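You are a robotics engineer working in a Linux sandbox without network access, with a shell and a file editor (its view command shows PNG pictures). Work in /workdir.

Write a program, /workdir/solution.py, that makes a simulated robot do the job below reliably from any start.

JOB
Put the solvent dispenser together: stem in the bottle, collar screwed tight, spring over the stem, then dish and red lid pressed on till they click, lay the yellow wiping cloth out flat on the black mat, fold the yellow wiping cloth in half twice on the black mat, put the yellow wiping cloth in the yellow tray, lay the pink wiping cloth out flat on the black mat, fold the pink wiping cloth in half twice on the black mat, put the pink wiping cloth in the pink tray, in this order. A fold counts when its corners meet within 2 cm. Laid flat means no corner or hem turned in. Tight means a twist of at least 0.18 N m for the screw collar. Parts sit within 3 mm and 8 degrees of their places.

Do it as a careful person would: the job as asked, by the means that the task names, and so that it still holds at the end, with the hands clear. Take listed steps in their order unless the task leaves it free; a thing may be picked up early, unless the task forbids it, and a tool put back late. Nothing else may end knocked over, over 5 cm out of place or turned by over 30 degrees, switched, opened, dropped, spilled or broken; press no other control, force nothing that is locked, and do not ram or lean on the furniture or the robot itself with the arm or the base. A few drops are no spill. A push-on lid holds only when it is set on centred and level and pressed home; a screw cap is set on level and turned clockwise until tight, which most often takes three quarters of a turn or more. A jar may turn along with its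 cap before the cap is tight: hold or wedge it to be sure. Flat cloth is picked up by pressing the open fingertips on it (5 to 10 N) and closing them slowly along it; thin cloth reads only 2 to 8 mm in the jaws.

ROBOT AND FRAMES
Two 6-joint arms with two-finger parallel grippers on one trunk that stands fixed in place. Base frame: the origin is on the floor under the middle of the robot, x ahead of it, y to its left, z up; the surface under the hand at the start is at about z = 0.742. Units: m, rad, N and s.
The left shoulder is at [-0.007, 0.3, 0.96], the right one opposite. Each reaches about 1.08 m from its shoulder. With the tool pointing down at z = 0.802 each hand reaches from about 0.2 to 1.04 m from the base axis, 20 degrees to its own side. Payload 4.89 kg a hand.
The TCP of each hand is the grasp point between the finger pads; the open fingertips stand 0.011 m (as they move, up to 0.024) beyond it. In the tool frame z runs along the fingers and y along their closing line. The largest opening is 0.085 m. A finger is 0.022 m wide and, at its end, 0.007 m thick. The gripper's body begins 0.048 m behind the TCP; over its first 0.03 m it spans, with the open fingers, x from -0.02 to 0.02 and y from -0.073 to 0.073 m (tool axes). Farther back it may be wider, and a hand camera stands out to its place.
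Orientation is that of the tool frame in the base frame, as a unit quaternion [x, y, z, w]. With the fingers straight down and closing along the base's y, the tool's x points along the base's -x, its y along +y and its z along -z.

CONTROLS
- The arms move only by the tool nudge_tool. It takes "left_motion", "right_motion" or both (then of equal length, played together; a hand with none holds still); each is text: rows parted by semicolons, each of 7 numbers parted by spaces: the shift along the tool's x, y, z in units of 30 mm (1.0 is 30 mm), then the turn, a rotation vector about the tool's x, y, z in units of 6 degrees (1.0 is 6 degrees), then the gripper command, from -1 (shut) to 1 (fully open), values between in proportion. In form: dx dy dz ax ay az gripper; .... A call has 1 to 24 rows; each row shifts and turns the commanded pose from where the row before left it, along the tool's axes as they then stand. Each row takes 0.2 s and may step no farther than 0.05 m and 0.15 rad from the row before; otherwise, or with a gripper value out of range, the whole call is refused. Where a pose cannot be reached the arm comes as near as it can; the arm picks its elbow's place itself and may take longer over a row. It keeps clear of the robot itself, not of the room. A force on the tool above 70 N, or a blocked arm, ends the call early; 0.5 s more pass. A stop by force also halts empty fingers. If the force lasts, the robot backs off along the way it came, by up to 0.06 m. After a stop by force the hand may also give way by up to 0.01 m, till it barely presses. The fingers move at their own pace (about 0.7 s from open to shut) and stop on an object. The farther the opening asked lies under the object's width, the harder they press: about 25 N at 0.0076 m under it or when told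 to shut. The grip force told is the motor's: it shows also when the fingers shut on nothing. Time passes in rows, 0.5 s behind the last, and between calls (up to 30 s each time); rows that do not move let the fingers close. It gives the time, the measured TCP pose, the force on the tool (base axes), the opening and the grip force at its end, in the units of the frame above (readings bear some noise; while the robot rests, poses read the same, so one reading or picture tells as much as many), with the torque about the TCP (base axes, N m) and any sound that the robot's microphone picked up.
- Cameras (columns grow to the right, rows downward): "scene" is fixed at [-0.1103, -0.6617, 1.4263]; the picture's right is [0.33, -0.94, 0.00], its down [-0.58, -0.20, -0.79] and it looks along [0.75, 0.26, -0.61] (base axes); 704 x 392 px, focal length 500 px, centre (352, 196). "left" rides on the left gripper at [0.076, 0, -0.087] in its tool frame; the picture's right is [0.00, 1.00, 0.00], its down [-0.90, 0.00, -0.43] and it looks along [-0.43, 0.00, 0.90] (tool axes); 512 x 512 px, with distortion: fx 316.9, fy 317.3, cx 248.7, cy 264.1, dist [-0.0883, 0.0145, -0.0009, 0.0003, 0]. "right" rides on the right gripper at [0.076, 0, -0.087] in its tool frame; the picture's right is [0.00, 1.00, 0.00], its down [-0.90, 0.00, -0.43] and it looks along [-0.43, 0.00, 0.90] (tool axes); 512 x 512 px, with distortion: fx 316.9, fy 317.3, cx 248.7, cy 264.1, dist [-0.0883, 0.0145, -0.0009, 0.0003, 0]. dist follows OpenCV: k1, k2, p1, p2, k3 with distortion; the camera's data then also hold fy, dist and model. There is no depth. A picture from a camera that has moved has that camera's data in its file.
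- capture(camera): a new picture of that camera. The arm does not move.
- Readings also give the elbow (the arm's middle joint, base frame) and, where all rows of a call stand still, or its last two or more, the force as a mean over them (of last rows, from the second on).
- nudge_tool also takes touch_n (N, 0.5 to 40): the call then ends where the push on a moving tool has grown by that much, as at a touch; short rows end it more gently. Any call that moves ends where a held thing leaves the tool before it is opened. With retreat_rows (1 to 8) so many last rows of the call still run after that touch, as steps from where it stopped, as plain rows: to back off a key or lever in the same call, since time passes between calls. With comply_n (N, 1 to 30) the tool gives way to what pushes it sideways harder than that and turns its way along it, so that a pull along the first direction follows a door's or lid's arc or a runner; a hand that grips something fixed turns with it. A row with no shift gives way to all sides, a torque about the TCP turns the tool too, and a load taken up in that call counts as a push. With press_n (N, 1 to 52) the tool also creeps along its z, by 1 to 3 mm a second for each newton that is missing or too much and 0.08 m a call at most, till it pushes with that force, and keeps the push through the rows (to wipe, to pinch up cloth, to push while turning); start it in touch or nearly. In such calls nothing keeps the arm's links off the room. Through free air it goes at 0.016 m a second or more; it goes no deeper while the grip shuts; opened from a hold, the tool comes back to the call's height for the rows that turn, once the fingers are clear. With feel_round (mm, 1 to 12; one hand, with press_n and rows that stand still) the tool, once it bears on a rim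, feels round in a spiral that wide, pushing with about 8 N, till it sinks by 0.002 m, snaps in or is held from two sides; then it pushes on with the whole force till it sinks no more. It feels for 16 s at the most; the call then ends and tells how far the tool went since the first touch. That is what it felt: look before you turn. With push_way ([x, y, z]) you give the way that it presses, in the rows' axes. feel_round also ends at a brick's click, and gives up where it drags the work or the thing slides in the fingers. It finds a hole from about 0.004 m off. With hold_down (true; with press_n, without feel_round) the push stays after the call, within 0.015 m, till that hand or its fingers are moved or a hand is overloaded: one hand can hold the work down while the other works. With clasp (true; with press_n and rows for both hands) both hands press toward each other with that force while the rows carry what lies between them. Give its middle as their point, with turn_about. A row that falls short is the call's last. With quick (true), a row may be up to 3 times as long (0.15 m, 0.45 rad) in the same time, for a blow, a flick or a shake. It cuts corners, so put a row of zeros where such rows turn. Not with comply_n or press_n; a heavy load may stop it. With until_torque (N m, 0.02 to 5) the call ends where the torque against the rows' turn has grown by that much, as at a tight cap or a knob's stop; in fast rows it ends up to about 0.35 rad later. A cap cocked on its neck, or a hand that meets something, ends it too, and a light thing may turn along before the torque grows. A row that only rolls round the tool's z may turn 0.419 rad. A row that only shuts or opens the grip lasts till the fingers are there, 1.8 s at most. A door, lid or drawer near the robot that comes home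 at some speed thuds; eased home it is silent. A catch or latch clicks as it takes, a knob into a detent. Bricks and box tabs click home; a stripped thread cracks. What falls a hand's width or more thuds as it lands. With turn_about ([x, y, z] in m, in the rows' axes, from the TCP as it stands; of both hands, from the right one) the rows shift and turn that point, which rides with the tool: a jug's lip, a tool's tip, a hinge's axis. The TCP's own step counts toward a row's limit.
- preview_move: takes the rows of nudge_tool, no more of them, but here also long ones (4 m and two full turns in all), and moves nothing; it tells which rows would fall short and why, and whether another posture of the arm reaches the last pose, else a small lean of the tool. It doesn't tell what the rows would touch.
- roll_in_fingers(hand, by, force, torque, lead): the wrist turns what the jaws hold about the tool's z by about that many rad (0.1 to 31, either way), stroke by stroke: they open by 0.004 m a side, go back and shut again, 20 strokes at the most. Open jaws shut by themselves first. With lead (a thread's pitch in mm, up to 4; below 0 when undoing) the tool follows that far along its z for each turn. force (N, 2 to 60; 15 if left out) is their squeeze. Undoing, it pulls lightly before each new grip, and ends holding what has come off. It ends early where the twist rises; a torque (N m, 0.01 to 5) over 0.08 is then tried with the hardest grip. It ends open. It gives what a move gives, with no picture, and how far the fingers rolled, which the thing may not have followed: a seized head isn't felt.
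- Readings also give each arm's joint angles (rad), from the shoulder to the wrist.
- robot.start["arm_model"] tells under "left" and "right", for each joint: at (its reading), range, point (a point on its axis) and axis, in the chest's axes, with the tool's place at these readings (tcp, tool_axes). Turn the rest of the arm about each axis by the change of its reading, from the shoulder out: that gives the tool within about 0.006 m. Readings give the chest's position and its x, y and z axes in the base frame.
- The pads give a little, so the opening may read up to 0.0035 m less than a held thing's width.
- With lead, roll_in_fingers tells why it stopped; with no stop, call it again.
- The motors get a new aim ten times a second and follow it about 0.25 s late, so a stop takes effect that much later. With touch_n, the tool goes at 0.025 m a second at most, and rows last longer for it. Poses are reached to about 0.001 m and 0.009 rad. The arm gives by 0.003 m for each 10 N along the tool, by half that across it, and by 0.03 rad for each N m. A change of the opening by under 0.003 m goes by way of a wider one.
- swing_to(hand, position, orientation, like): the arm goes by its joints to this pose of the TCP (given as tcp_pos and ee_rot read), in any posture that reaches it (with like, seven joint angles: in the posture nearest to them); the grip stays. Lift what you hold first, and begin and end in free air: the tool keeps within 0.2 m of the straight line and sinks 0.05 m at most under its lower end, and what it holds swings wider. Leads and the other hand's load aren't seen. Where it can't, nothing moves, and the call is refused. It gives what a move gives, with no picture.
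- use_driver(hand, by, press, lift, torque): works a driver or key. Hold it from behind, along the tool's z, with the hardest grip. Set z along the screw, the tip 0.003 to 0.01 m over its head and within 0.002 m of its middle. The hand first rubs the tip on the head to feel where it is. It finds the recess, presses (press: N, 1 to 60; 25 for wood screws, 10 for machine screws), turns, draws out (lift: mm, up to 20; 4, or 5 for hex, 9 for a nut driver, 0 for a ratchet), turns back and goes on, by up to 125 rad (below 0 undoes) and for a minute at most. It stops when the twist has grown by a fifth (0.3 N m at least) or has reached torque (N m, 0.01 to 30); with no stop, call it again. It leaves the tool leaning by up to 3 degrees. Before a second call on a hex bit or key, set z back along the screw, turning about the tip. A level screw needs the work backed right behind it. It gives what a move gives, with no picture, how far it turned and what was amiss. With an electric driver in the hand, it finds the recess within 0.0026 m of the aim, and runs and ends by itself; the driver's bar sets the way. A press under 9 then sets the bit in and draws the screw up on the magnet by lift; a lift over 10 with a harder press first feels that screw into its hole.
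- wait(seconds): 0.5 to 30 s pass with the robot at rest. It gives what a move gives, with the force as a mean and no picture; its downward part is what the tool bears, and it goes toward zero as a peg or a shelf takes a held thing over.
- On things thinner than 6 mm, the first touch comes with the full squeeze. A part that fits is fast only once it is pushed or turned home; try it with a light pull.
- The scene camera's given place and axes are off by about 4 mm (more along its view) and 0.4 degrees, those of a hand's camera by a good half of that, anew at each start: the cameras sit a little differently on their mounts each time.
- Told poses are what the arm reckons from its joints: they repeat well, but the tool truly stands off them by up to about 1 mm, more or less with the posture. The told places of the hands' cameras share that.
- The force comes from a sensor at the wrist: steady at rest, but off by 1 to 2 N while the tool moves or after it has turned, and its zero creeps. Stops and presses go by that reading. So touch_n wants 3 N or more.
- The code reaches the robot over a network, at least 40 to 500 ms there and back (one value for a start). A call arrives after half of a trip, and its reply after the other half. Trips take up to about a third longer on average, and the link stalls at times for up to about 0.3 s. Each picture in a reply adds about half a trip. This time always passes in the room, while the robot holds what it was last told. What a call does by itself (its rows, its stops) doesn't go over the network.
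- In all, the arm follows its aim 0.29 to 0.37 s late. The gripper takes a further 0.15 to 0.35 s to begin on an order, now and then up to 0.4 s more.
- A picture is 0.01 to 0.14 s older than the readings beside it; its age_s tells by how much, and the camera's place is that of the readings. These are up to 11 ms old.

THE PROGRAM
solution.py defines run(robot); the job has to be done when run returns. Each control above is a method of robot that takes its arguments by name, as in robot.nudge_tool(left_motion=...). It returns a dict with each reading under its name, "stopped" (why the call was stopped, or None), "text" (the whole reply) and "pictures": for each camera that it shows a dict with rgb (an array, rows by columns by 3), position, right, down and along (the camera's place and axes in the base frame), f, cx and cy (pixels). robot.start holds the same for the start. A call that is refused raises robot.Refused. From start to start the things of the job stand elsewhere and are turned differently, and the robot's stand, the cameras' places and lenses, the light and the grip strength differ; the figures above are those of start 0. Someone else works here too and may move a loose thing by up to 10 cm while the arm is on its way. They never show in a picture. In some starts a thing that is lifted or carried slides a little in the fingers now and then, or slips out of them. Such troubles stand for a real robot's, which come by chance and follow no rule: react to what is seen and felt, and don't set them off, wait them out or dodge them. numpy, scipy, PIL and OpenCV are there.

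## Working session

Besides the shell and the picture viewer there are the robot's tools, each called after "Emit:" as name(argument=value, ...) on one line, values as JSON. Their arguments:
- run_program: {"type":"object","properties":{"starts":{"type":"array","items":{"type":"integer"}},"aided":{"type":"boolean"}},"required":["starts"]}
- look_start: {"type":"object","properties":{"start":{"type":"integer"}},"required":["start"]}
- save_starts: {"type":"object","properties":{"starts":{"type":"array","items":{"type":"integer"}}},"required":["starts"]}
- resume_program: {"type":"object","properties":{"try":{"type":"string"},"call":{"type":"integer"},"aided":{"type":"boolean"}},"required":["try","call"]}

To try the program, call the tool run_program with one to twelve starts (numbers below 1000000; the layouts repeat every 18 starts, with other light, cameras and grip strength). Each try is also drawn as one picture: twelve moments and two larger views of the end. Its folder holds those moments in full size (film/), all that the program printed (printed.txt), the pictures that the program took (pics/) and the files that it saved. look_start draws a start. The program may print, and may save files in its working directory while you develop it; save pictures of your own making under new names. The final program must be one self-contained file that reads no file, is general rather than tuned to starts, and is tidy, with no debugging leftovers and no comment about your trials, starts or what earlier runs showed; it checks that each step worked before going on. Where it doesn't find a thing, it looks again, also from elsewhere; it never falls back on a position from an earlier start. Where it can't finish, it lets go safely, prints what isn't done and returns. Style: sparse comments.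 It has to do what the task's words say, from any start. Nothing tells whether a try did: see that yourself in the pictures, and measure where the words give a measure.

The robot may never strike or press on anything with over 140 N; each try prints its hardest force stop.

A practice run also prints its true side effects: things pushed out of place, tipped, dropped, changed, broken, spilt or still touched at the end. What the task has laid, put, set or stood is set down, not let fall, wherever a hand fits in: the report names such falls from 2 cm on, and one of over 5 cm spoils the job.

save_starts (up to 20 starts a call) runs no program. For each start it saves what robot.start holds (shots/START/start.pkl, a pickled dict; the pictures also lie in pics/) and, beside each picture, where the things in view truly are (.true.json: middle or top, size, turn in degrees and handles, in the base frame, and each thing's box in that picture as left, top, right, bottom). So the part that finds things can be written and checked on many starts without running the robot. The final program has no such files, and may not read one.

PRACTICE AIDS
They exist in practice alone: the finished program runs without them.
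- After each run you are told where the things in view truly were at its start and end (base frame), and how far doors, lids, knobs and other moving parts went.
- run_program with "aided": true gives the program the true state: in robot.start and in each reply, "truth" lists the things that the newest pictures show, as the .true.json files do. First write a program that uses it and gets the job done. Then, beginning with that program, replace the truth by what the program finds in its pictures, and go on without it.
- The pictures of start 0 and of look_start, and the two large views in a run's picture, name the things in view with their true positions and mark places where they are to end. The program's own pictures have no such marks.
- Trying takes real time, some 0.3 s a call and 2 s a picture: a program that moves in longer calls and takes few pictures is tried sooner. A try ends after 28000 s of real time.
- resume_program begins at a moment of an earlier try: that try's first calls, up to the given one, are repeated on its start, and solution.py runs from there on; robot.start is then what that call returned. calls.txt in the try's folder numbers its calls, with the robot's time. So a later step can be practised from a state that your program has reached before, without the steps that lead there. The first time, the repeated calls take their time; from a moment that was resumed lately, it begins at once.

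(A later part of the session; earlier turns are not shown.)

```bash
cd /workdir && cat src/cloth.py
```

```text
TIP = tip_length(0)
SIDE_PITCH = math.radians(68)
SIDE_YAW = {"left": -1.35, "right": 1.2}
HOOK = vec(0.53, -0.04, 0)
HANG_Z = 0.915
AHEAD = vec(1, 0, 0)
LEFT = vec(0, 1, 0)
STILL = np.zeros(3)
HALF = CLOTH_SIDE / 2
SCOOP_ROLL = 0.25
MEET = 0.0172
PARK = {"left": (vec(0.45, 0.15, 1.0), down(-1.1, 0.3), GAP_MAX), "right": (vec(0.5, -0.7, 1.05), down(), GAP_MAX)}


def apart(points):
    return np.linalg.norm(points[:, None] - points, axis=-1).max()


class Cloth:
    """Lays one cloth out, folds it and puts it in its tray."""

    def __init__(self, rig, mat, colour, obstacles):
        self.rig, self.mat, self.colour, self.obstacles = rig, mat, colour, obstacles
        self.tray = None
        self.picks = self.misses = self.relays = 0
        self.creased = False

    def tip(self, hand):
        p, R = self.rig.pose(hand)
        return p + R[:, 2] * TIP

    def holds(self, hand):
        return self.rig.opening[hand] == 0 and self.rig.gap(hand) > 0.0005

    def reach(self, hand, tip, R, square=False, then=STILL):
        """The pose that puts the shut fingertips at tip, leant outward as far as needed; square keeps both level."""
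        out = tip - self.rig.kin[hand].point[0]
        for angle in np.radians(np.arange(0, 60, 3)):
            leant = lean(R, R[:, 0] * (R[:, 0] @ out) if square else out, angle)
            p = tip - leant[:, 2] * TIP
            if self.rig.reaches(hand, p, leant) and (then is STILL or self.rig.reaches(hand, p + then, leant)):
                return p, leant
        raise Trouble("a place is out of reach")

    def carry(self, paths, **options):
        """Moves hands that hold the cloth."""
        rig = self.rig
        holding = [h for h in paths if rig.opening[h] == 0]
        if rig.play(paths, **options) or rig.short or not all(self.holds(h) for h in holding):
            log("carry", rig.now["stopped"], rig.short, [rig.gap(h) for h in holding])  #D
            raise Trouble("the %s cloth was not carried to its place" % self.colour)

    def look(self, centre, z):
        """Looks down on centre from the height z, as slantwise as the arm's reach asks for."""
        rig = self.rig
        for angle in np.radians(np.arange(0, 45, 2)):
            slant = lean(np.eye(3), centre - rig.kin["right"].point[0], angle)
            eye = at(centre, MAT_Z) + slant @ vec(0.065, 0, z - MAT_Z), slant @ down(0, -0.15)
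            if rig.reaches("right", *eye):
                break
        else:
            raise Trouble("a place is out of sight")
        aside = PARK["left"][0] + LEFT * max(0.0, centre[1] + 0.25)
        rig.play({"left": [(aside,) + PARK["left"][1:]], "right": [eye + (GAP_MAX,)]})
        return rig.look("right")

    def locate_tray(self):
        shifts = ((0.05, -0.29), (0.18, -0.29), (-0.08, -0.29), (0.05, -0.15), (0.05, 0.3))
        views = [(self.mat + vec(dx, dy, 0), 1.14) for dx, dy in shifts]
        for spot, z in ([(self.tray.middle, 0.99)] if self.tray else []) + views:
            tray = find_tray(self.look(spot, z), self.colour, spot)
            if tray and z < 1.1 and norm(tray.middle - spot) < 0.03:
                self.tray = tray
                keep(self.rig, "tray")  #D
                return
            if tray:
                self.tray = find_tray(self.look(tray.middle, 0.99), self.colour, tray.middle) or tray
                return
        if self.tray is None:
            raise Trouble("the %s tray was not found" % self.colour)

    def locate(self, *spots):
        """The cloth's outline, looked for at the spots and then all over the table."""
        shifts = ((0, 0), (0.06, 0.3), (0.22, 0.25), (0.05, -0.25), (0.25, -0.1), (-0.05, 0.5))
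        for spot in list(spots) + [self.mat + vec(dx, dy, 0) for dx, dy in shifts]:
            outline = find_cloth(self.look(spot, 1.12), self.colour, spot, self.tray)
            for _ in range(2):
                if outline and (not outline.whole or norm(outline.middle - spot) > 0.15):
                    spot = outline.middle
                    outline = find_cloth(self.look(spot, 1.12), self.colour, spot, self.tray)
            if outline:
                return outline
        return None

    def set_on(self, spots, opening):
        """Sets each hand's fingertips down at its (spot, orientation, shift to come)."""
        rig = self.rig
        low = {}
        for hand, (spot, R, shift) in spots.items():
            p, R = self.reach(hand, at(spot, MAT_Z), R, opening > 0, shift)
            low[hand] = p + UP * (0.001 + 0.011 * abs(R[2, 0])) + R[:, 2] * (TIP - tip_length(opening)), R
        if rig.play({h: [(p + UP * 0.09, R, opening), (p + UP * 0.025, R)] for h, (p, R) in low.items()}) or rig.short:
            raise Trouble("the %s cloth was not reached" % self.colour)
        rig.play({h: [pose] for h, pose in low.items()}, step=0.01, touch_n=8)

    def rise(self, hands, *heights):
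        rig = self.rig
        rig.play({h: [self.reach(h, self.tip(h) + UP * up, rig.pose(h)[1]) for up in heights] for h in hands})

    def pinch(self, spots, opening):
        """Pinches the cloth up at each hand's (spot, orientation, drift while closing); true if all hold it."""
        rig = self.rig
        self.set_on(spots, opening)
        poses = {h: rig.pose(h) + (spots[h][2],) for h in spots}
        rig.play({h: [(p + drift * k, R, opening * (1 - k)) for k in (0, 0, 0.2, 0.4, 0.6, 0.8, 1, 1, 1)]
                  for h, (p, R, drift) in poses.items()}, press_n=7)
        log("closed", opening, [rig.gap(h) for h in spots], rig.now["time_s"])  #D
        self.rise(spots, 0.012)
        log("pinched", [rig.gap(h) * (rig.gap(h) > 0.0012) for h in spots])  #D
        if all(rig.gap(hand) > 0.0012 for hand in spots):
            return True
        self.let_go({h: -s[2] for h, s in spots.items()}, opening)
        return False

    def wipe(self, spots, force=4):
        """Draws the cloth along under each hand's shut fingertips: (spot, orientation, shift)."""
        rig = self.rig
        self.set_on(spots, 0)
        poses = {h: rig.pose(h) + (spots[h][2],) for h in spots}
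        rig.play({h: [(p, R), (p, R), (p + shift, R)] for h, (p, R, shift) in poses.items()}, step=0.008, press_n=force)
        self.rise(spots, 0.02, 0.16)

    def let_go(self, shifts, opening, **options):
        rig = self.rig
        poses = {h: rig.pose(h) + (shift,) for h, shift in shifts.items()}
        rig.play({h: [(p + shift * k, R, opening * min(k, 1)) for k in (0.2, 0.4, 0.6, 0.8, 1, 1.15)]
                  for h, (p, R, shift) in poses.items()}, **options)
        self.rise(shifts, 0.03, 0.15)

    def set_down(self):
        """Lays the cloth on the mat if a hand still holds it, and clears the hands."""
        rig = self.rig
        holders = [h for h in HANDS if self.holds(h)][-1:]
        for hand in HANDS:
            if hand not in holders:
                rig.grip(hand, max(rig.opening[hand], 0.04))
                self.rise([hand], max(0.005, 0.95 - self.tip(hand)[2]))
                rig.move(hand, PARK[hand])
        for hand in holders:
            end = self.mat + vec(-0.08, 0.09, 0)
            R = down(-1.1 if hand == "left" else 0.0)
            self.rise([hand], max(0.005, 1.08 - self.tip(hand)[2]))
            path = ((0.12, 0.35), (0.06, 0.15), (0, 0.018))
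            rig.move(hand, *[self.reach(hand, end + AHEAD * back + UP * up, R) for back, up in path])
            self.let_go({hand: STILL}, 0.05)

    def station(self, hand, away=0.21, z=0.96):
        return at(HOOK - heading(SIDE_YAW[hand]) * away, z), down(SIDE_YAW[hand], SIDE_PITCH), GAP_MAX

    def scan(self, taker, holder):
        """Turns the hanging cloth before the taker's camera."""
        rig = self.rig
        z = rig.pose(holder)[0][2]
        for _ in range(4):
            self.carry({holder: [(at(HOOK, z), down(-1.2))], taker: [self.station(taker)]})
            view = rig.look(taker)
            mask, low = hanging_mask(view, self.colour, HOOK)
            if mask is not None and (abs(low[2] - HANG_Z) < 0.02 or z in (1.06, 1.31)):
                break
            z = float(np.clip(z - 0.1 if mask is None else z + HANG_Z - low[2], 1.06, 1.31))
        else:
            raise Trouble("the hanging cloth is not seen")
        sights = [(view, mask, -1.2)]
        for yaw in (-0.4, 0.4, 1.2):
            self.carry({holder: [(at(HOOK, z), down(yaw))] * 2}, swing=0.14)
            view = rig.look(taker)
            sights.append((view, hanging_mask(view, self.colour, HOOK)[0], yaw))
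        hull = Hull(HOOK, [s for s in sights if s[1] is not None], low[2])
        if hull.low is None:
            raise Trouble("the hanging cloth is not seen")
        log("scan", taker, "len", self.tip(holder)[2] - hull.low, rig.now["time_s"])  #D
        return hull

    def take(self, taker, holder, hull, up, misses):
        """Grips the hanging cloth at its hem, that far over its lowest corner; after misses, deeper and at a slant."""
        rig = self.rig
        way = heading(SIDE_YAW[taker])
        ends = hull.ends(hull.low + max(up, 0.025))
        lowest = np.mean(hull.ends(hull.low), 0)

        def yaw_for(near, far):
            return wrap(bearing(way) - bearing(far - near))

        def cost(pair):
            awkward = abs(yaw_for(*pair) - 0.25 * SIDE_YAW[holder])
            return awkward + 99 * (awkward > 2.4) + 100 * norm(pair[0] - lowest) * (up < 0.03)

        near, far = min((ends, ends[::-1]), key=cost)
        yaw = yaw_for(near, far)
        yaw -= math.copysign(0.7, yaw) * (misses == 2)
        aim, depth = (near, 0.01 + 0.2 * up) if up > 0.03 else (lowest, 0.017)
        R = down(SIDE_YAW[taker], SIDE_PITCH)
        goal = at(HOOK + turn(UP * yaw) @ aim, hull.low + up + 0.003 * misses) + way * (depth + 0.011 * misses) - R[:, 2] * TIP
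        lowest = at(HOOK + turn(UP * yaw) @ lowest, hull.low)
        opening = min(GAP_MAX, (0.06 if up > 0.03 else 0.045) + 0.02 * misses)
        self.carry({holder: [(rig.pose(holder)[0], down(yaw))] * 4, taker: [(goal - way * 0.1, R, opening)] * 4})
        view = rig.look(taker)
        seen = hanging_mask(view, self.colour, lowest)[1]
        if seen is not None and norm(seen - lowest) < 0.06:
            goal = goal + (seen - lowest) * (1 if up < 0.03 else UP)
        flip(rig, self.colour, view, "pre", view.project(goal + R[:, 2] * TIP))  #D
        rig.move(taker, (goal - way * 0.08, R), (goal, R), step=0.03)
        gap = rig.grip(taker, 0)
        log("took", taker, up, gap, rig.now["time_s"])  #D
        if gap < 0.0008:
            rig.move(taker, (goal - way * 0.12, R, GAP_MAX))
        return gap >= 0.0008

    def level(self, middle, Rl, Rr, slack):
        """Brings both hands, which hold the cloth, side by side."""
        left, right = self.tip("left"), self.tip("right")
        span = norm(left - right) - slack
        paths = {h: [] for h in HANDS}
        for t in (0.3, 0.65, 1):
            centre = (left + right) / 2 * (1 - t) + middle * t
            side = unit(unit(left - right) * (1 - t) + LEFT * t) * span / 2
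            for h, R, k in zip(HANDS, (Rl, Rr), (1, -1)):
                paths[h].append(self.reach(h, centre + side * k, down(*(angles(self.rig.pose(h)[1]) * (1 - t) + angles(R) * t))))
        self.carry(paths)

    def hand_over(self, taker, holder):
        rig = self.rig
        self.level(at(HOOK, 1.15), down(-1.1, 0.6), down(1.1, 0.6), 0.015)
        rig.grip(holder, GAP_MAX)
        p, R = rig.pose(holder)
        rig.move(holder, (p - R[:, 2] * 0.06, R))
        self.carry({holder: [self.station(holder, 0.25, 1.0)], taker: [(at(HOOK, 1.27), down(-1.2))]})

    def stretch(self, most):
        """Draws the hands apart till the cloth is taut; returns their distance."""
        rig = self.rig
        way = self.tip("left") - self.tip("right")
        shift = unit(way) * max(most - norm(way), 0.002) / 2
        (pl, Rl), (pr, Rr) = rig.pose("left"), rig.pose("right")
        taut = rig.play({"left": [(pl + shift, Rl)], "right": [(pr - shift, Rr)]}, step=0.003, touch_n=3)
        log("stretch", norm(way), norm(self.tip("left") - self.tip("right")), bool(taut), [rig.gap(h) for h in HANDS])  #D
        return norm(self.tip("left") - self.tip("right")) - 0.006 * bool(taut)

    def spread(self, ends, way, depth, drag, last):
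        """Lays down what hangs that deep from the hands, drawing them along way to their (tip, orientation) in ends."""
        run = depth + drag
        path = [(-way * back, up) for back, up in ((run, depth + 0.035), (run - 0.02, depth), (run - depth * 0.55, depth * 0.45))]
        self.carry({h: [self.reach(h, at(tip + shift, MAT_Z + up), R) for shift, up in path + last[h]]
                    for h, (tip, R) in ends.items()}, step=0.035)

    def has_room(self, spot, R):
        """Whether the right hand can pinch there."""
        try:
            p, R = self.reach("right", at(spot, MAT_Z), R, True)
        except Trouble:
            return False
        return R[2, 2] < -0.75 and clearance(p + hand_points(0.05) @ R.T, self.obstacles + self.tray.rim()) > 0.01

    def pick_up(self, outline):
        """Lifts the cloth by its top layer: near its sharpest corner, later its nearest, and after folding its open one."""
        def rank(corner):
            return -corner[1] @ (AHEAD + LEFT) if self.creased else corner[1][0] if self.picks else corner[3]

        grips = []
        for _, p, into, _ in sorted(outline.corners(), key=rank) if outline else ():
            spot, R = p + into * (0.065 if self.creased else 0.05), down(wrap(2 * bearing(into)) / 2)
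            if outline.inset(spot) > 0.008 and spot[0] > self.mat[0] - HALF - 0.035 and self.has_room(spot, R):
                grips.append((spot, R))
        if outline:
            grips.append((outline.middle, down(bearing(outline.middle - self.rig.kin["right"].point[0]))))
        else:
            grips.append((self.tray.middle + (AHEAD + LEFT) * 0.02, down(self.tray.skew)))
        spot, R = grips[self.misses // 2 % len(grips)]
        opening = min(0.05, (0.025 if self.creased else 0.034) + 0.008 * self.misses)
        self.misses += 1
        draw(self.rig, self.colour, outline, "heap", [spot])  #D
        if not self.pinch({"right": (spot, R, STILL)}, opening):
            return False
        self.picks, self.misses, self.creased = self.picks + 1, 0, False
        above = at((spot + self.mat + vec(-0.1, 0.15, 0)) / 2, 1.17)
        self.carry({"right": [self.reach("right", at(spot, 0.92 if outline else 1.08), R),
                              self.reach("right", above, down(angles(R)[0] / 2 - 0.6)), (at(HOOK, 1.2), down(-1.2))]})
        return True

    def untangle(self):
        """Passes the hanging cloth from corner to corner, then lays it down doubled, with one hem lying free."""
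        holder, taker = "right", "left"
        passes = misses = 0
        while misses < 4:
            hull = self.scan(taker, holder)
            last = holder == "left" and (self.tip(holder)[2] - hull.low > 0.255 or passes > 2)
< truncated lines 299-331 >
... inward[0]) / 2, 0)
        last = {h: [(AHEAD * 0.002, 0.025), (AHEAD * 0.014, 0.004)] for h in HANDS}
        self.spread({"left": (end + side, Rl), "right": (end - side, Rr)}, -AHEAD, CLOTH_SIDE - inset - 0.005, 0.025, last)
        self.let_go({h: -AHEAD * 0.034 for h in HANDS}, opening, press_n=3)
        return True

    def unroll(self, outline):
        """Draws the cloth away by its far corners, which unrolls the near hem."""
        nl, _, fr, fl = outline.box()
        across, ahead = unit(fl - fr), unit(fl - nl)
        spots = {}
        for h, corner, k in (("left", fl, 1), ("right", fr, -1)):
            shift = AHEAD * np.clip(self.mat[0] + 0.165 - corner[0], 0.01, 0.075)
            spots[h] = corner - across * k * 0.03 - ahead * 0.022, down(-0.6 * k), shift
        log("unroll", [s[2][0] for s in spots.values()])  #D
        self.wipe(spots)

    def smooth(self, outline):
        """Wipes the bluntest corner outward with one finger while the other one pins the cloth."""
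        tip = max(outline.tips(), key=outline.outset)
        into, start = unit(at(outline.middle - tip, 0)), 0.01 + 2 * min(outline.outset(tip), 0.028)
        self.set_on({"right": (tip + into * start, down(wrap(2 * bearing(into) - math.pi) / 2), STILL)}, 0.004)
        p, R = self.rig.pose("right")
        openings = 0.004 + (start + 0.01) * np.clip(np.arange(-1, 9) / 7, 0, 1)
        self.rig.move("right", *[(p - into * (o - 0.004) / 2 - UP * (TIP - tip_length(o)), R, o) for o in openings], press_n=4)
        self.rise(["right"], 0.02, 0.1)
        log("smooth", outline.outset(tip))  #D

    def on_mat(self, outline):
        return outline.whole and np.abs(outline.points - self.mat)[:, :2].max() < MAT_SIDE / 2 + 0.004

    def lies_flat(self, outline):
        """Whether no corner or hem is turned in; a tip that stays curled however it is laid may stand a little short."""
        if outline.area < 0.9 * CLOTH_SIDE ** 2 or not self.on_mat(outline):
            return False
        curl = 0.001 * np.clip(self.relays - 2, 0, 4)
        log("nicks", [round(1000 * outline.outset(tip)) for tip in outline.tips()])  #D
        return outline.misfit(CLOTH_SIDE, CLOTH_SIDE) < 0.0145 + curl and outline.bluntness() < 0.0095 + curl

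    def lay_flat(self, outline):
        relays, just_laid, smoothed = 0, False, 0
        for _ in range(60):
            draw(self.rig, self.colour, outline, "lay")  #D
            self.rig.check_time()
            if outline and self.lies_flat(outline):
                return outline
            spread = outline.area / CLOTH_SIDE ** 2 if outline else 0
            hems = outline.hems() if spread > 0.44 and norm((outline.middle - self.mat)[:2]) < 0.15 else []
            log("hems", [round(float(h[0]), 1) for h in hems], "spread", spread, self.rig.now["time_s"])  #D
            if just_laid and spread > 0.8:
                self.unroll(outline)
                just_laid = False
            elif spread > 0.95 and self.relays > 1 and smoothed < 2 and outline.bluntness() > 0.0075:
                self.smooth(outline)
                smoothed += 1
            elif hems and hems[0][0] < 6 and relays < (3 if spread > 0.8 else 0 if self.creased else 2):
                relays, smoothed = relays + 1, 0
                just_laid = self.relay(*hems[0][1:], spread > 0.8)
                self.relays += just_laid
            else:
                relays, just_laid = 0, False
                if self.pick_up(outline):
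                    self.untangle()
            outline = self.locate()
        raise Trouble("the %s cloth could not be laid flat" % self.colour)

    def folded(self, centre, width, slack):
        """The outline of the cloth, which has to lie folded to that width."""
        outline = find_cloth(self.look(centre, 1.04 if width > HALF else 0.98), self.colour, centre, self.tray)
        draw(self.rig, self.colour, outline, "fold%d" % (1 + (width == HALF)))  #D
        if outline is None or outline.fold_misfit(width, HALF) > slack or not self.on_mat(outline):
            raise Trouble("the corners of the %s cloth do not meet" % self.colour)
        return outline

    def fold_across(self, outline):
        """Lifts the cloth by its middle line, so that it hangs doubled, and lays it down that way."""
        nl, nr, fr, fl = outline.quad()
        left, right = (far + unit(near - far) * (HALF - 0.001) for near, far in ((nl, fl), (nr, fr)))
        across = unit(left - right)
        if not self.pinch({"left": (left - across * 0.025, down(bearing(-across)), STILL),
                           "right": (right + across * 0.025, down(bearing(across)), STILL)}, 0.04):
            raise Trouble("the %s cloth was not pinched up" % self.colour)
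        side = LEFT * (norm(self.tip("left") - self.tip("right")) + 0.003) / 2
        Rl, Rr = down(-math.pi / 2), down(math.pi / 2)
        self.level(at((left + right) / 2, MAT_Z + 0.165), Rl, Rr, -0.003)
        self.creased = True
        end = self.mat + vec(-0.1, 0.015, 0)
        last = {h: [(AHEAD * 0.035, 0.03), (STILL, 0.008)] for h in HANDS}
        self.spread({"left": (end + side, Rl), "right": (end - side, Rr)}, -AHEAD, 0.118, 0.075, last)
        self.let_go({h: -AHEAD * 0.026 for h in HANDS}, 0.03)
        return self.folded(end + AHEAD * 0.05, CLOTH_SIDE, 0.0138)

    def scoop(self, outline, travel, lift, force):
        """Pushes the right edge up against a finger that stands by lift over the mat; returns the poses that undo this."""
        rig = self.rig
        nl, nr, fr, fl = outline.box()
        edge, into = (nr + fr) / 2, unit(nl + fl - nr - fr)

        def pose(k, z):
            opening = travel * (1 - k)
            roll = min(SCOOP_ROLL, lift / (opening + 0.007))
            R = lean(down(bearing(into) - math.pi / 2), into, roll)
            pad = at(edge + into * (travel * k - 0.006), z + 0.007 * math.sin(roll))
            return pad + R[:, 1] * opening / 2 - R[:, 2] * tip_length(opening), R, opening

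        p, R, _ = pose(0, MAT_Z)
        rig.move("right", (p + UP * 0.07, R, travel), (p + UP * 0.015, R))
        rig.move("right", (p - UP * 0.004, R), step=0.005, touch_n=5)
        z = MAT_Z + rig.pose("right")[0][2] - p[2]
        for shares in ((0, 0, 0), (0.17, 0.33, 0.5), (0.67, 0.83, 1, 1, 1)):
            rig.move("right", *[pose(k, z) for k in shares], press_n=force)
            z += rig.pose("right")[0][2] - pose(shares[-1], z)[0][2]
        log("scooped", travel, rig.gap("right"), z - MAT_Z, rig.now["time_s"])  #D
        return [pose(k, z + 0.001) for k in (1, 0.8, 0.6, 0.4, 0.2, 0, 0)]

    def put_back(self, poses):
        self.rig.move("right", *poses, press_n=3)
        self.rise(["right"], 0.03, 0.12)

    def turn_over(self, outline, travel):
        """Takes the scooped edge over to the left one; if the lower layer stays behind, takes it back instead."""
        rig = self.rig
        nl, nr, fr, fl = outline.box()
        middle, way = (nl + nr + fr + fl) / 4, unit(nl + fl - nr - fr)
        radius = norm(nl - nr) / 2 - travel + 0.006

        def arc(*steps):
            for k in np.array(steps) / 18:
                R = lean(down(bearing(way) - math.pi / 2), way, SCOOP_ROLL - 0.55 * k)
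                tip = middle - way * (radius + 0.005 * k) * math.cos(k * math.pi) + AHEAD * 0.003 * k
                yield tip + UP * (0.8 * radius * math.sin(k * math.pi) + 0.004 + 0.011 * k) - R[:, 2] * TIP, R

        self.carry({"right": list(arc(1, 2, 4, 6, 8))})
        view = rig.look("right")
        keep(rig, "mid")  #D
        corner = [[fr + way * a + unit(nr - fr) * b for a in np.linspace(0.015, 0.05, 8)] for b in np.linspace(0, 0.03, 7)]
        behind = view.sample(getattr(view.shades, self.colour), corner).mean() > 0.2
        log("behind", behind)  #D
        if behind:
            back = list(arc(6, 4, 2, 1, 0))
            self.carry({"right": back + [(back[-1][0] - way * 0.004, back[-1][1])]})
            return False
        self.carry({"right": list(arc(10, 12, 14, 16, 17, 18))})
        p, R = rig.pose("right")
        drift = (way + UP * 2 * abs(R[2, 1])) * 0.015
        rig.move("right", *[(p + drift * k, R, 0.03 * k) for k in (0.25, 0.5, 0.75, 1, 1)])
        rig.move("right", (p + drift + way * 0.045, R), (p + drift + way * 0.05 + UP * 0.08, R), step=0.012)
        self.rise(["right"], 0.06)
        return True

    def brush(self, spot, shift):
        """Slides the top layer along under the shut fingertips."""
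        rig = self.rig
        p, R = self.reach("right", at(spot, MAT_Z), down())
        rig.move("right", (p + UP * 0.07, R, 0), (p + UP * 0.02, R))
        rig.move("right", (p, R), step=0.007, touch_n=3)
        p = rig.pose("right")[0]
        rig.move("right", (p, R), (p + shift, R), (p + shift, R), step=0.005, press_n=2)
        log("brush", shift)  #D
        self.rise(["right"], 0.02, 0.07)

    def open_corner(self, near, skew, hidden=()):
        """The corners of the cloth, folded twice, seen closely, the top one first; hidden ones are known to lie underneath."""
        rig = self.rig
        yaw = skew - math.pi / 2
        rig.move("right", rig.leaning("right", at(near + heading(yaw) * 0.05 - AHEAD * 0.01, 0.83), down(yaw)) + (GAP_MAX,))
        view = rig.look("right")
        keep(rig, "trayside" if self.tray.beyond(near) < 0 else "matside")  #D
        corners = np.array([at(p, MAT_Z) for p in (*layer_corners(view, self.colour, near, skew, self.tray), *hidden)])
        packet(self, "tray" if self.tray.beyond(near) < 0 else "mat", corners[:, :2], apart(corners))  #D
        if norm((corners[0] - near)[:2]) > 0.05:
            raise Trouble("the corners of the %s cloth do not meet" % self.colour)
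        return corners

    def pat(self, near, skew):
        """Presses the open edge of the top layer flat with both fingertips; returns the corners as they lay before."""
        rig = self.rig
        ahead, left = heading(skew), heading(skew + math.pi / 2)
        corners = self.open_corner(near, skew)
        p, R = self.reach("right", corners[0] - ahead * 0.035 + (UP - left) * 0.004, down(skew - math.pi / 2), True)
        rig.move("right", (p - left * 0.008 + UP * 0.06, R, 0.045), (p - left * 0.008 + UP * 0.022, R))
        rig.move("right", (p, R), step=0.008, touch_n=8)
        rig.press("right", 8)
        self.rise(["right"], 0.02, 0.06)
        return corners

    def fold_along(self, outline):
        """Folds the right half onto the left one."""
        for travel in (0.052, 0.056, 0.049):
            undo = self.scoop(outline, travel, 0.0025, 16)
            if self.rig.gap("right") > 0.0012 and self.turn_over(outline, travel):
                break
            self.put_back(undo)
            outline = self.folded(outline.middle, CLOTH_SIDE, 0.017)
        else:
            raise Trouble("the edge of the %s cloth was not caught" % self.colour)
        under = [outline.quad()[3] - LEFT * 0.005]
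        outline = self.folded(outline.middle + LEFT * HALF / 2, HALF, 0.02)
        self.pat(outline.box()[3], 0.0)
        for repairs in (4, 3, 2, 1, 0):
            corners = self.open_corner(outline.box()[3], 0.0, under)
            if apart(corners) < MEET and norm(corners[0] - outline.box()[3]) < 0.035:
                return outline
            short = corners[1:].mean(0) - corners[0]
            if not repairs or norm(short) > 0.036:
                break
            if short @ (AHEAD + LEFT) > 0.014:
                self.brush(corners[0] - AHEAD * 0.04 - LEFT * 0.045, short)
                outline = self.folded(outline.middle, HALF, 0.02)
            else:
                outline, under = self.settle(outline), []
        raise Trouble("the corners of the %s cloth do not meet" % self.colour)

    def catch(self, outline):
        """Takes the folded cloth by its last fold; returns how far the fingers went for it."""
        for travel in (0.035, 0.04, 0.046):
            undo = self.scoop(outline, travel, 0.015, 8)
            if self.rig.gap("right") > 0.0012:
                return travel
            self.put_back(undo)
            outline = self.folded(outline.middle, HALF, 0.02)
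        raise Trouble("the folded %s cloth was not caught" % self.colour)

    def settle(self, outline):
        """Lifts the folded cloth and draws it along the mat, which smooths its layers."""
        log("settle")  #D
        self.catch(outline)
        tip, R = at(self.tip("right"), MAT_Z), down(angles(self.rig.pose("right")[1])[0])
        path = ((0, 0.015), (0.01, 0.07), (0.05, 0.07), (0.094, 0.03), (0.09, 0.01))
        self.carry({"right": [self.reach("right", tip + vec(0, -aside, up), R) for aside, up in path]}, step=0.025)
        self.let_go({"right": -LEFT * 0.014}, 0.03)
        return self.folded(outline.middle - LEFT * 0.09, HALF, 0.016)

    def stow(self, outline):
        """Draws the folded cloth by its last fold over the rim into the tray."""
        rig = self.rig
        self.locate_tray()
        travel = self.catch(outline)
        tip, way = at(self.tip("right"), MAT_Z), heading(self.tray.skew - math.pi / 2)
        end = self.tray.middle + way * (HALF / 2 - travel + 0.012)
        gate = self.tray.middle - way * (TRAY_SIDE / 2 + 0.03)
        yaw = angles(rig.pose("right")[1])[0]
        tail = tip + heading(yaw + math.pi / 2) * 0.08
        path = [(tip + UP * 0.015, yaw)]
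        curve = [tip * (1 - t) ** 2 + (gate - way * 0.09) * 2 * t * (1 - t) + gate * t * t for t in np.linspace(0.1, 1, 10)]
        for k, p in enumerate(curve + [gate + way * 0.03, gate + way * 0.06]):
            tail = p + unit(tail - p) * 0.08
            path.append((at(p, MAT_Z + min(0.07, 0.04 + 0.02 * k)), bearing(p - tail) + math.pi / 2))
        path += [(end + way * beyond + UP * up, self.tray.skew) for beyond, up in ((-0.04, 0.05), (0.004, 0.03), (0, 0.012))]
        self.carry({"right": [self.reach("right", p, down(yaw)) for p, yaw in path]}, step=0.025)
        self.let_go({"right": way * 0.014}, 0.03)
        self.locate_tray()
        corner = self.tray.middle + turn(UP * self.tray.skew) @ vec(0.07, 0.07, 0)
        looks = (self.pat(corner, self.tray.skew), MEET - 0.003), (self.open_corner(corner, self.tray.skew), MEET)
        if not any(apart(corners) < most and norm(corners[0] - corner) < 0.035 for corners, most in looks):
            raise Trouble("the %s cloth does not lie folded in its tray" % self.colour)

    def put_away(self):
        for attempt in range(30):
            try:
                self.locate_tray()
                outline = self.locate(self.mat + vec(0.06, 0.3, 0)) if attempt == 0 else self.locate()
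                return self.stow(self.fold_along(self.fold_across(self.lay_flat(outline))))
            except Trouble as trouble:
                log("TROUBLE", trouble, self.rig.now["time_s"])  #D
                why = trouble
                self.set_down()
                self.rig.check_time()
        raise why
```

```bash
cd /workdir
sed -n '/^def find_tray/,$p' src/csee.py; sed -n 1,60p src/see.py; ls runs/051_start1082/pics | head -8; head -5 runs/051_start1082/calls.txt | cut -c1-220; nproc
```

```text
def find_tray(view, colour, near):
    plan = Plan(view, near, 0.34, RIM_Z, 0.0015)
    for c in patches(view, colour, plan):
        rect = cv2.minAreaRect(c)
        if all(-0.01 < side * plan.cell - TRAY_SIDE < 0.025 for side in rect[1]) and cv2.contourArea(c) > 0.93 * np.prod(rect[1]):
            return Tray(plan.world(cv2.boxPoints(rect)))
    return None


def layer_corners(view, colour, near, skew, tray):
    """The far left corners of a folded cloth that show from above, the top layer's first; its edges cast thin shadows."""
    cell = 0.0005
    ahead, left = np.meshgrid(*[np.arange(0.04, -0.14, -cell)] * 2, indexing="ij")
    P = at(near, PACKET_Z) + ahead[..., None] * heading(skew) + left[..., None] * heading(skew + math.pi / 2)
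    light = view.sample(np.log(view.rgb.sum(-1, np.float32) + 10), P)
    allowed = ndimage.maximum_filter(view.sample(getattr(view.shades, colour), P), 7) > 0.5
    allowed &= ndimage.minimum_filter(view.sample(view.free, P), 15) > 0.99
    allowed &= (tray.beyond(P) > 0.012) | (np.maximum(tray.beyond(P), tray.beyond(view.between(P, RIM_Z))) < -0.0105)
    edges = np.zeros(light.shape, bool)
    for k in (1, -1):
        fine, coarse = (ndimage.gaussian_filter(light, (across, 4)[::k], order=(1, 0)[::k]) for across in (1.1, 3.5))
        step = (fine - coarse) * allowed
        noise = np.median(np.abs(step[140:220, 140:220]))
        log("noise", noise)  #D
        count, labels, stats, _ = cv2.connectedComponentsWithStats((step > 0.003 + 3 * noise).astype(np.uint8))
        real = (stats[:, 2:4].max(1) * cell > 0.012) & (ndimage.maximum(step, labels, np.arange(count)) > 0.008 + 5 * noise)
        edges |= real[labels] & (labels > 0)
    shape = np.array([(0, 0), (0.022, 0.009), (0.05, 0.028), (0.08, 0.06), (0.066, 0.074), (0.032, 0.042), (0.011, 0.018)])
    wedge = cv2.fillPoly(np.zeros((161, 161), np.float32), [np.int32(shape / cell)], 1)
    clear = cv2.filter2D(edges.astype(np.float32), -1, wedge, anchor=(0, 0), borderType=cv2.BORDER_CONSTANT) < 0.5
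    top = np.argmax(np.where(clear, ahead + left, -1))
    outer = [np.argmax(np.where(edges, ahead * math.sin(a) + left * math.cos(a), -1)) for a in (0.5, 0.8, 1.1)]
    layer_corners.edges = edges  #D
    corners = P.reshape(-1, 3)[[top] + outer] + heading(skew + math.pi / 4) * vec(0.0015, -0.0015, -0.0015, -0.0015)[:, None]
    return view.between(corners, PACKET_Z + vec(0.005, -0.002, -0.002, -0.002)[:, None])


def hanging_mask(view, colour, anchor):
    """The pixels of a cloth that hangs at anchor, and about where its lowest point is."""
    mask = cv2.morphologyEx((getattr(view.shades, colour) > 0.35).astype(np.uint8), cv2.MORPH_OPEN, np.ones((2, 2)))
    _, labels, stats, _ = cv2.connectedComponentsWithStats(mask)
    facing = unit(at(anchor - view.pos, 0))
    for label in 1 + np.argsort(-stats[1:, 4])[:4]:
        if stats[label, 4] > 300:
            rays = view.rays(np.argwhere(labels == label)[:, ::-1])
            P = view.pos + rays * (((anchor - view.pos) @ facing) / np.maximum(rays @ facing, 1e-3))[:, None]
            if P[:, 2].max() > view.pos[2] + 0.01 and norm((np.median(P, 0) - anchor)[:2]) < 0.12:
                return labels == label, P[P[:, 2] < P[:, 2].min() + 0.003].mean(0)
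    return None, None


class Hull:
    """The room that a hanging cloth can fill, from its outlines at several turns round an upright axis."""

    def __init__(self, axis, sights, low):
        g = np.arange(-0.12, 0.12, 0.003)
        self.heights = low + np.arange(-0.03, 0.11, 0.003)
        self.grid = np.stack(np.meshgrid(g, g, [0.0]), -1).reshape(-1, 3)
        self.outside = 0
        for view, mask, yaw in sights:
            away = 1 + cv2.distanceTransform((~mask).astype(np.uint8), cv2.DIST_L2, 3)
            P = at(axis, 0) + self.grid @ turn(UP * yaw).T + self.heights[:, None, None] * UP
            pixels = view.sample(away, P)
            metres = np.where(pixels < 0.9, 1, (pixels - 1) * np.linalg.norm(P - view.pos, axis=-1) / view.K[0, 0])
            self.outside = np.maximum(self.outside, metres)
        filled = self.outside.min(1) < 0.004
        self.low = self.heights[np.argmax(filled)] + 0.002 if filled.any() else None

    def ends(self, z):
        """The two ends of the level cut at z, from the axis and at yaw 0."""
        outside = self.outside[np.argmin(np.abs(self.heights - z))]
        pts = self.grid[outside < outside.min() + 0.003]
        middle = pts.mean(0)
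        way = np.linalg.svd(pts - middle, full_matrices=False)[2][0]
        along = (pts - middle) @ way
        return pts[along < along.min() + 0.004].mean(0), pts[along > along.max() - 0.004].mean(0)


def ramp(x, lo, hi):
    return np.clip((x - lo) / (hi - lo), 0, 1)


class Shades:
    """How much each pixel of a picture looks like each material, from 0 to 1."""

    def __init__(self, rgb):
        f = cv2.GaussianBlur(rgb.astype(np.float32), (0, 0), 0.7)
        r, g, b = f[..., 0] + 4, f[..., 1] + 4, f[..., 2] + 4
        light = (r + g + b) / 3
        green = (g - np.maximum(r, b)) / light
        upper = np.s_[:290]
        table = (green[upper] > 0.09) & (light[upper] > 70)
        level = np.percentile(light[upper][table], 70) if table.mean() > 0.03 else 2.6 * np.median(light[upper])
        self.light = light / level
        spread = (f.max(-1) - f.min(-1)) / (f.max(-1) + 15)
        plain = ramp(spread, 0.3, 0.2) * ramp((g - (r + b) / 2) / light, 0.15, 0.07)
        self.table = ramp(green, 0.04, 0.1)
        self.metal = plain * ramp(self.light, 0.45, 0.65)
        self.black = plain * ramp(self.light, 0.6, 0.48)
        self.white = plain * ramp(self.light, 0.8, 1.0)
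        self.grey = plain * ramp(self.light, 0.9, 0.75) * ramp(self.light, 0.25, 0.35)
        self.deep = -np.log(self.light).astype(np.float32)
        self.warm = (r - g) / level
        self.red = ramp((r - np.maximum(g, b)) / r, 0.42, 0.6) * ramp(self.light, 0.2, 0.35)
        self.bronze = ramp((g - b) / r, 0.1, 0.3) * ramp(g / r, 0.84, 0.74) * ramp(g / r, 0.35, 0.45)
        self.yellow = ramp((np.minimum(r, g) - b) / r, 0.15, 0.45) * ramp(g / r, 1.15, 1.03)
        self.pink = ramp((r - g) / r, 0.08, 0.22) * ramp((b - g) / r, 0.0, 0.06)


class Plan:
    """A square of a level plane as a map: x runs up, y to the left."""

    def __init__(self, view, centre, half, z, cell):
        n = int(2 * half / cell) + 1
        self.view, self.cell, self.z = view, cell, z
        self.corner = vec(centre[0] + half, centre[1] + half)
        self.P = self.world(np.stack(np.meshgrid(np.arange(n), np.arange(n)), -1))
        self.uv = view.project(self.P).astype(np.float32)
        self.seen = self.of(view.free) > 0.99

    def of(self, image):
        return cv2.remap(image, self.uv[..., 0], self.uv[..., 1], cv2.INTER_LINEAR)

    def world(self, ji):
        ji = np.asarray(ji, float)
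        x, y = self.corner[0] - ji[..., 1] * self.cell, self.corner[1] - ji[..., 0] * self.cell
        return np.stack([x, y, np.full(x.shape, self.z)], -1)

    def pixel(self, p):
        p = np.asarray(p, float)
        return np.stack([self.corner[1] - p[..., 1], self.corner[0] - p[..., 0]], -1) / self.cell

    def ring(self, image, inner, outer):
        """The mean of a map over a ring round each of its points."""
        n = int(outer / self.cell) + 1
        d = np.hypot(*np.ogrid[-n:n + 1, -n:n + 1]) * self.cell
000_left.json
000_left.png
000_right.json
000_right.png
000_scene.json
000_scene.png
002_right.json
002_right.png
1 2.3 s nudge_tool
2 2.4 s capture
3 4.6 s nudge_tool
4 4.7 s capture
5 10.5 s nudge_tool
2
```

```bash
cd /workdir && cat src/cdbg.py | head -80; ls -t *.py | head -20; sed -n 295,333p src/cloth.py; cat src/main.py; cat src/base.py | head -40
```

```text
def ctruth(rig, colour):
    return truth(rig.shot, colour + " wiping cloth")


def draw(rig, colour, o, tag, marks=()):
    t = ctruth(rig, colour)
    keep(rig, tag)
    if t: log("  T", tag, t["own_corners"], t["lies_open"], t["top_z"], {k: v for k, v in t.items() if k not in ("name", "centre", "corners", "top_z", "own_corners", "lies_open", "box")} or "")
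    if o is None: return
    pl = o.plan
    im = pl.of(pl.view.rgb).copy()
    px = lambda p: tuple(int(round(x)) for x in pl.pixel(p))
    for i, p, into, ang in o.corners():
        cv2.circle(im, px(p), 5, (0, 255, 255), 1); cv2.putText(im, "%d" % math.degrees(ang), px(p), 0, 0.5, (255, 255, 255), 1)
    for k, c in enumerate(t["own_corners"] if t else []):
        cv2.circle(im, px(c), 4, ((255, 0, 0), (0, 0, 255))[k % 2], -1)
    for m in marks: cv2.circle(im, px(m), 6, (0, 255, 0), 2)
    cv2.putText(im, "%.2f a%.2f" % (t["lies_open"] if t else -1, o.area / CLOTH_SIDE ** 2), (5, len(im) - 10), 0, 1, (255, 255, 255), 2)
    save(tag, im)


def scene(rig, colour, tag):
    r = rig.robot.capture(camera="scene")
    t = truth(r, colour + " wiping cloth")
    if t: log("  S", tag, t["own_corners"], t["lies_open"], t["top_z"])
    save(tag, r["pictures"]["scene"]["rgb"])


def flip(rig, colour, v, tag, uv=None):
    t = ctruth(rig, colour)
    im = v.rgb.copy()
    for k, c in enumerate(t["own_corners"] if t else []):
        q = tuple(int(x) for x in v.project(c)); cv2.circle(im, q, 4, ((255, 0, 0), (0, 0, 255))[k % 2], -1)
    if uv is not None: cv2.circle(im, (int(uv[0]), int(uv[1])), 7, (0, 255, 255), 1)
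    if t: log("  H", tag, t["own_corners"])
    save(tag, im[::-1, ::-1])


def corners_now(c, tag):
    t = truth(c.rig.now, c.colour + " wiping cloth")
    if not t: return log("  ?", tag)
    C = np.array(t["own_corners"])
    k = np.argmin(C[:, 2])
    D = C[:, None] - C
    log("  %-8s" % tag, np.round(1000 * (np.delete(C, k, 0) - C[k])).astype(int).tolist(), "spread %.0f/%.0f" % (1000 * np.linalg.norm(D[..., :2], axis=-1).max(), 1000 * np.linalg.norm(D, axis=-1).max()), "K", np.round(C[k], 3).tolist(), "top", t["top_z"], "open", t["lies_open"], "gap", c.rig.gap("right"))


def packet(c, tag, corners, apart):
    t = ctruth(c.rig, c.colour)
    if t:
        C = np.array(t["own_corners"])
        C = C[np.argsort(C[:, 2])]
        D = C[:, None] - C
        log("  PACKET", tag, np.round(1000 * (C[1:] - C[0])).astype(int).tolist(), "spread %.0f/est%.0f" % (1000 * np.linalg.norm(D[..., :2], axis=-1).max(), 1000 * apart), "seen", np.round(1000 * (corners - C[0, :2])).astype(int).tolist(), "top", t["top_z"], "open", t["lies_open"], c.rig.now["time_s"])
    else:
        log("  PACKET", tag, "spread ?/est%.0f" % (1000 * apart), c.rig.now["time_s"])
j51.py
t12.py
sol_final1.py
solution.py
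t11.py
t10.py
strip.py
sol_049.py
t9.py
z37.py
z36.py
z35.py
z34.py
z33.py
sol_038.py
story.py
z32.py
z31.py
sol_036.py
mock.py
        passes = misses = 0
        while misses < 4:
            hull = self.scan(taker, holder)
            last = holder == "left" and (self.tip(holder)[2] - hull.low > 0.255 or passes > 2)
            if not self.take(taker, holder, hull, (0.065, 0.05, 0.045)[self.picks % 3] if last else 0.014, misses):
                misses += 1
            elif last:
                break
            else:
                self.hand_over(taker, holder)
                holder, taker, passes, misses = taker, holder, passes + 1, 0
        else:
            raise Trouble("no corner of the %s cloth was caught" % self.colour)
        Rl, Rr = down(-1.1, 0.55), down(1.1, 0.55)
        self.level(at(self.mat + vec(-0.1, 0.1, 0), 1.08), Rl, Rr, -0.01)
        side = LEFT * self.stretch(0.35) / 2
        scene(self.rig, self.colour, "taut")  #D
        end = self.mat + vec(0.08, 0.05, 0)
        last = {h: [(-AHEAD * 0.035, 0.03), (STILL, 0.012)] for h in HANDS}
        self.spread({"left": (end + side, Rl), "right": (end - side, Rr)}, AHEAD, 0.22, 0.025, last)
        self.let_go({"left": LEFT * 0.02, "right": -LEFT * 0.02}, 0.05)

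    def relay(self, left, right, open_already):
        """Takes the near hem at its ends, lets the cloth hang from it and lays it on the mat."""
        along = unit(at(right - left, 0))
        into = np.cross(UP, along)
        opening = 0.032
        inward = np.clip((norm(right - left) - 0.185) / 2, 0.014, (0.04 if open_already else 0.02, 0.04))
        spots = {h: (corner + into * (0.006 + opening / 2) + along * k * shift, down(bearing(along * k)), into * opening / 2)
                 for h, corner, k, shift in zip(HANDS, (left, right), (1, -1), inward)}
        if not self.pinch(spots, opening):
            return False
        Rl, Rr = down(-math.pi / 2), down(math.pi / 2)
        self.level(at(self.mat + vec(0.0, 0.03, 0), 1.04), Rl, Rr, 0.0)
        side = LEFT * self.stretch(norm(self.tip("left") - self.tip("right")) + 0.05) / 2
        inset = 0.006 + opening
        end = self.mat + vec(inset - HALF - 0.022, (inward[1] - inward[0]) / 2, 0)
        last = {h: [(AHEAD * 0.002, 0.025), (AHEAD * 0.014, 0.004)] for h in HANDS}
        self.spread({"left": (end + side, Rl), "right": (end - side, Rr)}, -AHEAD, CLOTH_SIDE - inset - 0.005, 0.025, last)


def clear_hands(rig):
    """Opens the hands and takes them up and away from the work."""
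    for hand in HANDS:
        p, R = rig.pose(hand)
        rig.grip(hand, min(GAP_MAX, rig.gap(hand) + 0.03))
        rig.move(hand, rig.leaning(hand, at(p, max(p[2], 0.96)), R, rig.gap(hand)), PARK[hand])


def run(robot):
    rig = Rig(robot)
    todo = ["the dispenser", "the yellow cloth", "the pink cloth"]
    try:
        dispenser = Dispenser(rig, find_the_mat(rig))
        log("mat", dispenser.mat)  #D
        dispenser.assemble()
        todo.pop(0)
        log("DISPENSER DONE", rig.now["time_s"])  #D
        for colour in ("yellow", "pink"):
            Cloth(rig, dispenser.mat, colour, dispenser.towers()).put_away()
            todo.pop(0)
            log("CLOTH DONE", colour, rig.now["time_s"])  #D
    except Trouble as why:
        print("Not done: %s, because %s." % (", ".join(todo), why))
        log("FAILED", why, rig.now["time_s"])  #D
    try:
        clear_hands(rig)
    except Trouble as why:
        print("The hands are not clear, because %s." % why)
import math

import cv2
import numpy as np
from scipy import ndimage
from scipy.spatial.transform import Rotation

TABLE_Z = 0.740
MAT_Z = 0.742
MAT_SIDE = 0.35
TABLE_TINT = np.array([0.86, 1.0, 0.865])
UP = np.array([0.0, 0.0, 1.0])
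GAP_MAX = 0.085
GIVE = 0.0003
TIME_LIMIT = 3000
HANDS = ("left", "right")
FINGER_OUTLINE = ((0, 450), (140, 450), (95, 345), (95, 295), (145, 295), (265, 385), (265, 515), (0, 515))


class Trouble(Exception):
    """A step did not work."""


def vec(*v):
    return np.array(v, float)


def unit(v):
    v = np.asarray(v, float)
    return v / (np.linalg.norm(v) + 1e-12)


def norm(v):
    return float(np.linalg.norm(v))


def at(p, z):
    return vec(p[0], p[1], z)
```

```bash
cd /workdir && cat t11.py | head -50; sed -n '/^class View/,/^class /p' src/*.py | head -70; sed -n '/^class Tray/,/^def find_tray/p' src/csee.py; cat runs/051_start1082/pics/002_right.json; sed -n '/def look/,/^    def /p' src/rig.py
```

```text
from mock import *
ns=src('base','see','csee','rig','dbg','cdbg','disp','cloth','main','p'); globals().update(ns)
for mat in (vec(.65,-.485,.742),vec(.55,-.335,.742),vec(.65,-.335,.742),vec(.55,-.485,.742)):
    rb=Fake(13,'/workdir/runs/016_start162/s27_lay3.png'); os.chdir('/workdir/tmp/m')
    rig=Rig(rb); rig.wall=mat[0]+.445; c=Cloth(rig,mat,'pink',[])
    for (dx,dy),z in [(s,1.12) for s in ((0,0),(.06,.3),(.22,.25),(.05,-.25),(.25,-.1),(-.05,.5),(.24,.33),(.34,.4),(-.2,.4))]+[(s,1.14) for s in ((0.05, -0.29), (0.18, -0.29), (-0.08, -0.29), (0.05, -0.15), (0.05, 0.3))]+[((.2,-.29),.99),((.3,-.35),.99),((-.08,-.29),.99),((-.05,0),1.04),((-.05,.08),.98)]:
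        try:
            c.look(mat+vec(dx,dy,0),z); p,R=rig.pose('right'); l=rig.pose('left')[0]
            print((dx,dy),np.round(p-mat,2)[:2],round(p[2],2),np.round(angles(R),2)[1:],'L %.2f'%norm(l-p),end=' | ')
        except Trouble as t: print((dx,dy),'TROUBLE',t,end=' | ')
    print('\n')
class View:
    """One picture with its camera."""

    def __init__(self, data, gains=1.0):
        self.rgb = np.clip(data["rgb"] * gains, 0, 255).astype(np.uint8)
        self.K = np.array([[data["f"], 0, data["cx"]], [0, data.get("fy", data["f"]), data["cy"]], [0, 0, 1.0]])
        self.dist = np.array(data.get("dist", np.zeros(5)), float)
        self.pos = np.array(data["position"], float)
        self.R = Rotation.from_matrix(np.array([data["right"], data["down"], data["along"]]).T).as_matrix()
        self.shades = Shades(self.rgb)
        self.free = np.ones(self.rgb.shape[:2], np.float32)
        for side in (1, -1):
            cv2.fillPoly(self.free, [np.array([(252 + side * u, v) for u, v in FINGER_OUTLINE])], 0)

    def project(self, P):
        P = np.asarray(P, float)
        c = (P - self.pos) @ self.R
        z = np.maximum(c[..., 2], 1e-3)
        x, y = np.clip(c[..., 0] / z, -2, 2), np.clip(c[..., 1] / z, -2, 2)
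        k1, k2, p1, p2, k3 = self.dist
        r2 = x * x + y * y
        s = 1 + r2 * (k1 + r2 * (k2 + r2 * k3))
        u = x * s + 2 * p1 * x * y + p2 * (r2 + 2 * x * x)
        v = y * s + p1 * (r2 + 2 * y * y) + 2 * p2 * x * y
        return np.stack([self.K[0, 0] * u + self.K[0, 2], self.K[1, 1] * v + self.K[1, 2]], -1)

    def rays(self, uv):
        uv = np.asarray(uv, float)
        n = cv2.undistortPointsIter(uv.reshape(-1, 1, 2), self.K, self.dist, None, None, (3, 15, 1e-8)).reshape(-1, 2)
        return (np.c_[n, np.ones(len(n))] @ self.R.T).reshape(uv.shape[:-1] + (3,))

    def between(self, P, z):
        """Where the lines of sight to points pass the height z."""
        return self.pos + (P - self.pos) * (self.pos[2] - z) / (self.pos[2] - P[..., 2:])

    def sample(self, image, P, how=cv2.INTER_LINEAR):
        uv = self.project(P).astype(np.float32)
        return cv2.remap(image, uv[..., 0], uv[..., 1], how)

TIP = 0.0237
RES = 0.001

def tint(rgb, colour):
    f = cv2.GaussianBlur(rgb.astype(np.float32), (0, 0), 0.8) + 6
    r, g, b = f[..., 0], f[..., 1], f[..., 2]
    if colour == "yellow":
        return np.minimum((np.minimum(r, g) - b) / r / 0.36, (r / g - 0.75) / 0.2)
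    return np.minimum((r - g) / r / 0.17, (b - g) / r / 0.05)

class Plan:
class Tray:
    """Where a tray stands."""

    def __init__(self, box):
        self.middle = at(box.mean(0), TRAY_Z)
        self.skew = wrap(4 * bearing(box[1] - box[0])) / 4

    def beyond(self, P):
        """How far points lie outside the rim."""
        return np.abs((P - self.middle) @ turn(UP * self.skew))[..., :2].max(-1) - TRAY_SIDE / 2

    def rim(self):
        """The rim as a row of upright cylinders."""
        return [(self.middle + (heading(a) + heading(a + math.pi / 2) * k) * TRAY_SIDE / 2, 0.005, RIM_Z)
                for a in self.skew + np.arange(4) * math.pi / 2 for k in np.linspace(-1, 1, 12)]


def patches(view, colour, plan, allowed=True):
    mask = ((plan.of(getattr(view.shades, colour)) > 0.5) & plan.seen & allowed).astype(np.uint8)
    mask = cv2.morphologyEx(mask, cv2.MORPH_OPEN, np.ones((3, 3)))
    contours = cv2.findContours(mask, cv2.RETR_EXTERNAL, cv2.CHAIN_APPROX_NONE)[0]
    return sorted((c for c in contours if cv2.contourArea(c) * plan.cell ** 2 > 0.003), key=cv2.contourArea, reverse=True)


def find_cloth(view, colour, near, tray):
    plan = Plan(view, near, 0.3, MAT_Z + 0.003, 0.001)
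    found = patches(view, colour, plan, np.minimum(tray.beyond(plan.P), tray.beyond(view.between(plan.P, RIM_Z))) > 0.008)
    return Outline(plan, found[0]) if found else None


def find_tray(view, colour, near):
{"position": [0.4626, -0.4106, 1.27], "right": [-0.0015, 1.0, -0.0048], "down": [0.9698, 0.0026, 0.244], "along": [0.244, -0.0044, -0.9698], "f": 316.9, "cx": 248.7, "cy": 264.1, "fy": 317.3, "dist": [-0.0883, 0.0145, -0.0009, 0.0003, 0], "model": "radial", "age_s": 0.028}    def look(self, hand):
        shot = self.robot.capture(camera=hand)
        self.shot = shot  #D
        view = View(shot["pictures"][hand], self.gains[hand])
        view.pos -= self.pose(hand)[1] @ self.bias[hand]
        return view

    def reaches(self, hand, p, R, opening=GAP_MAX):
```

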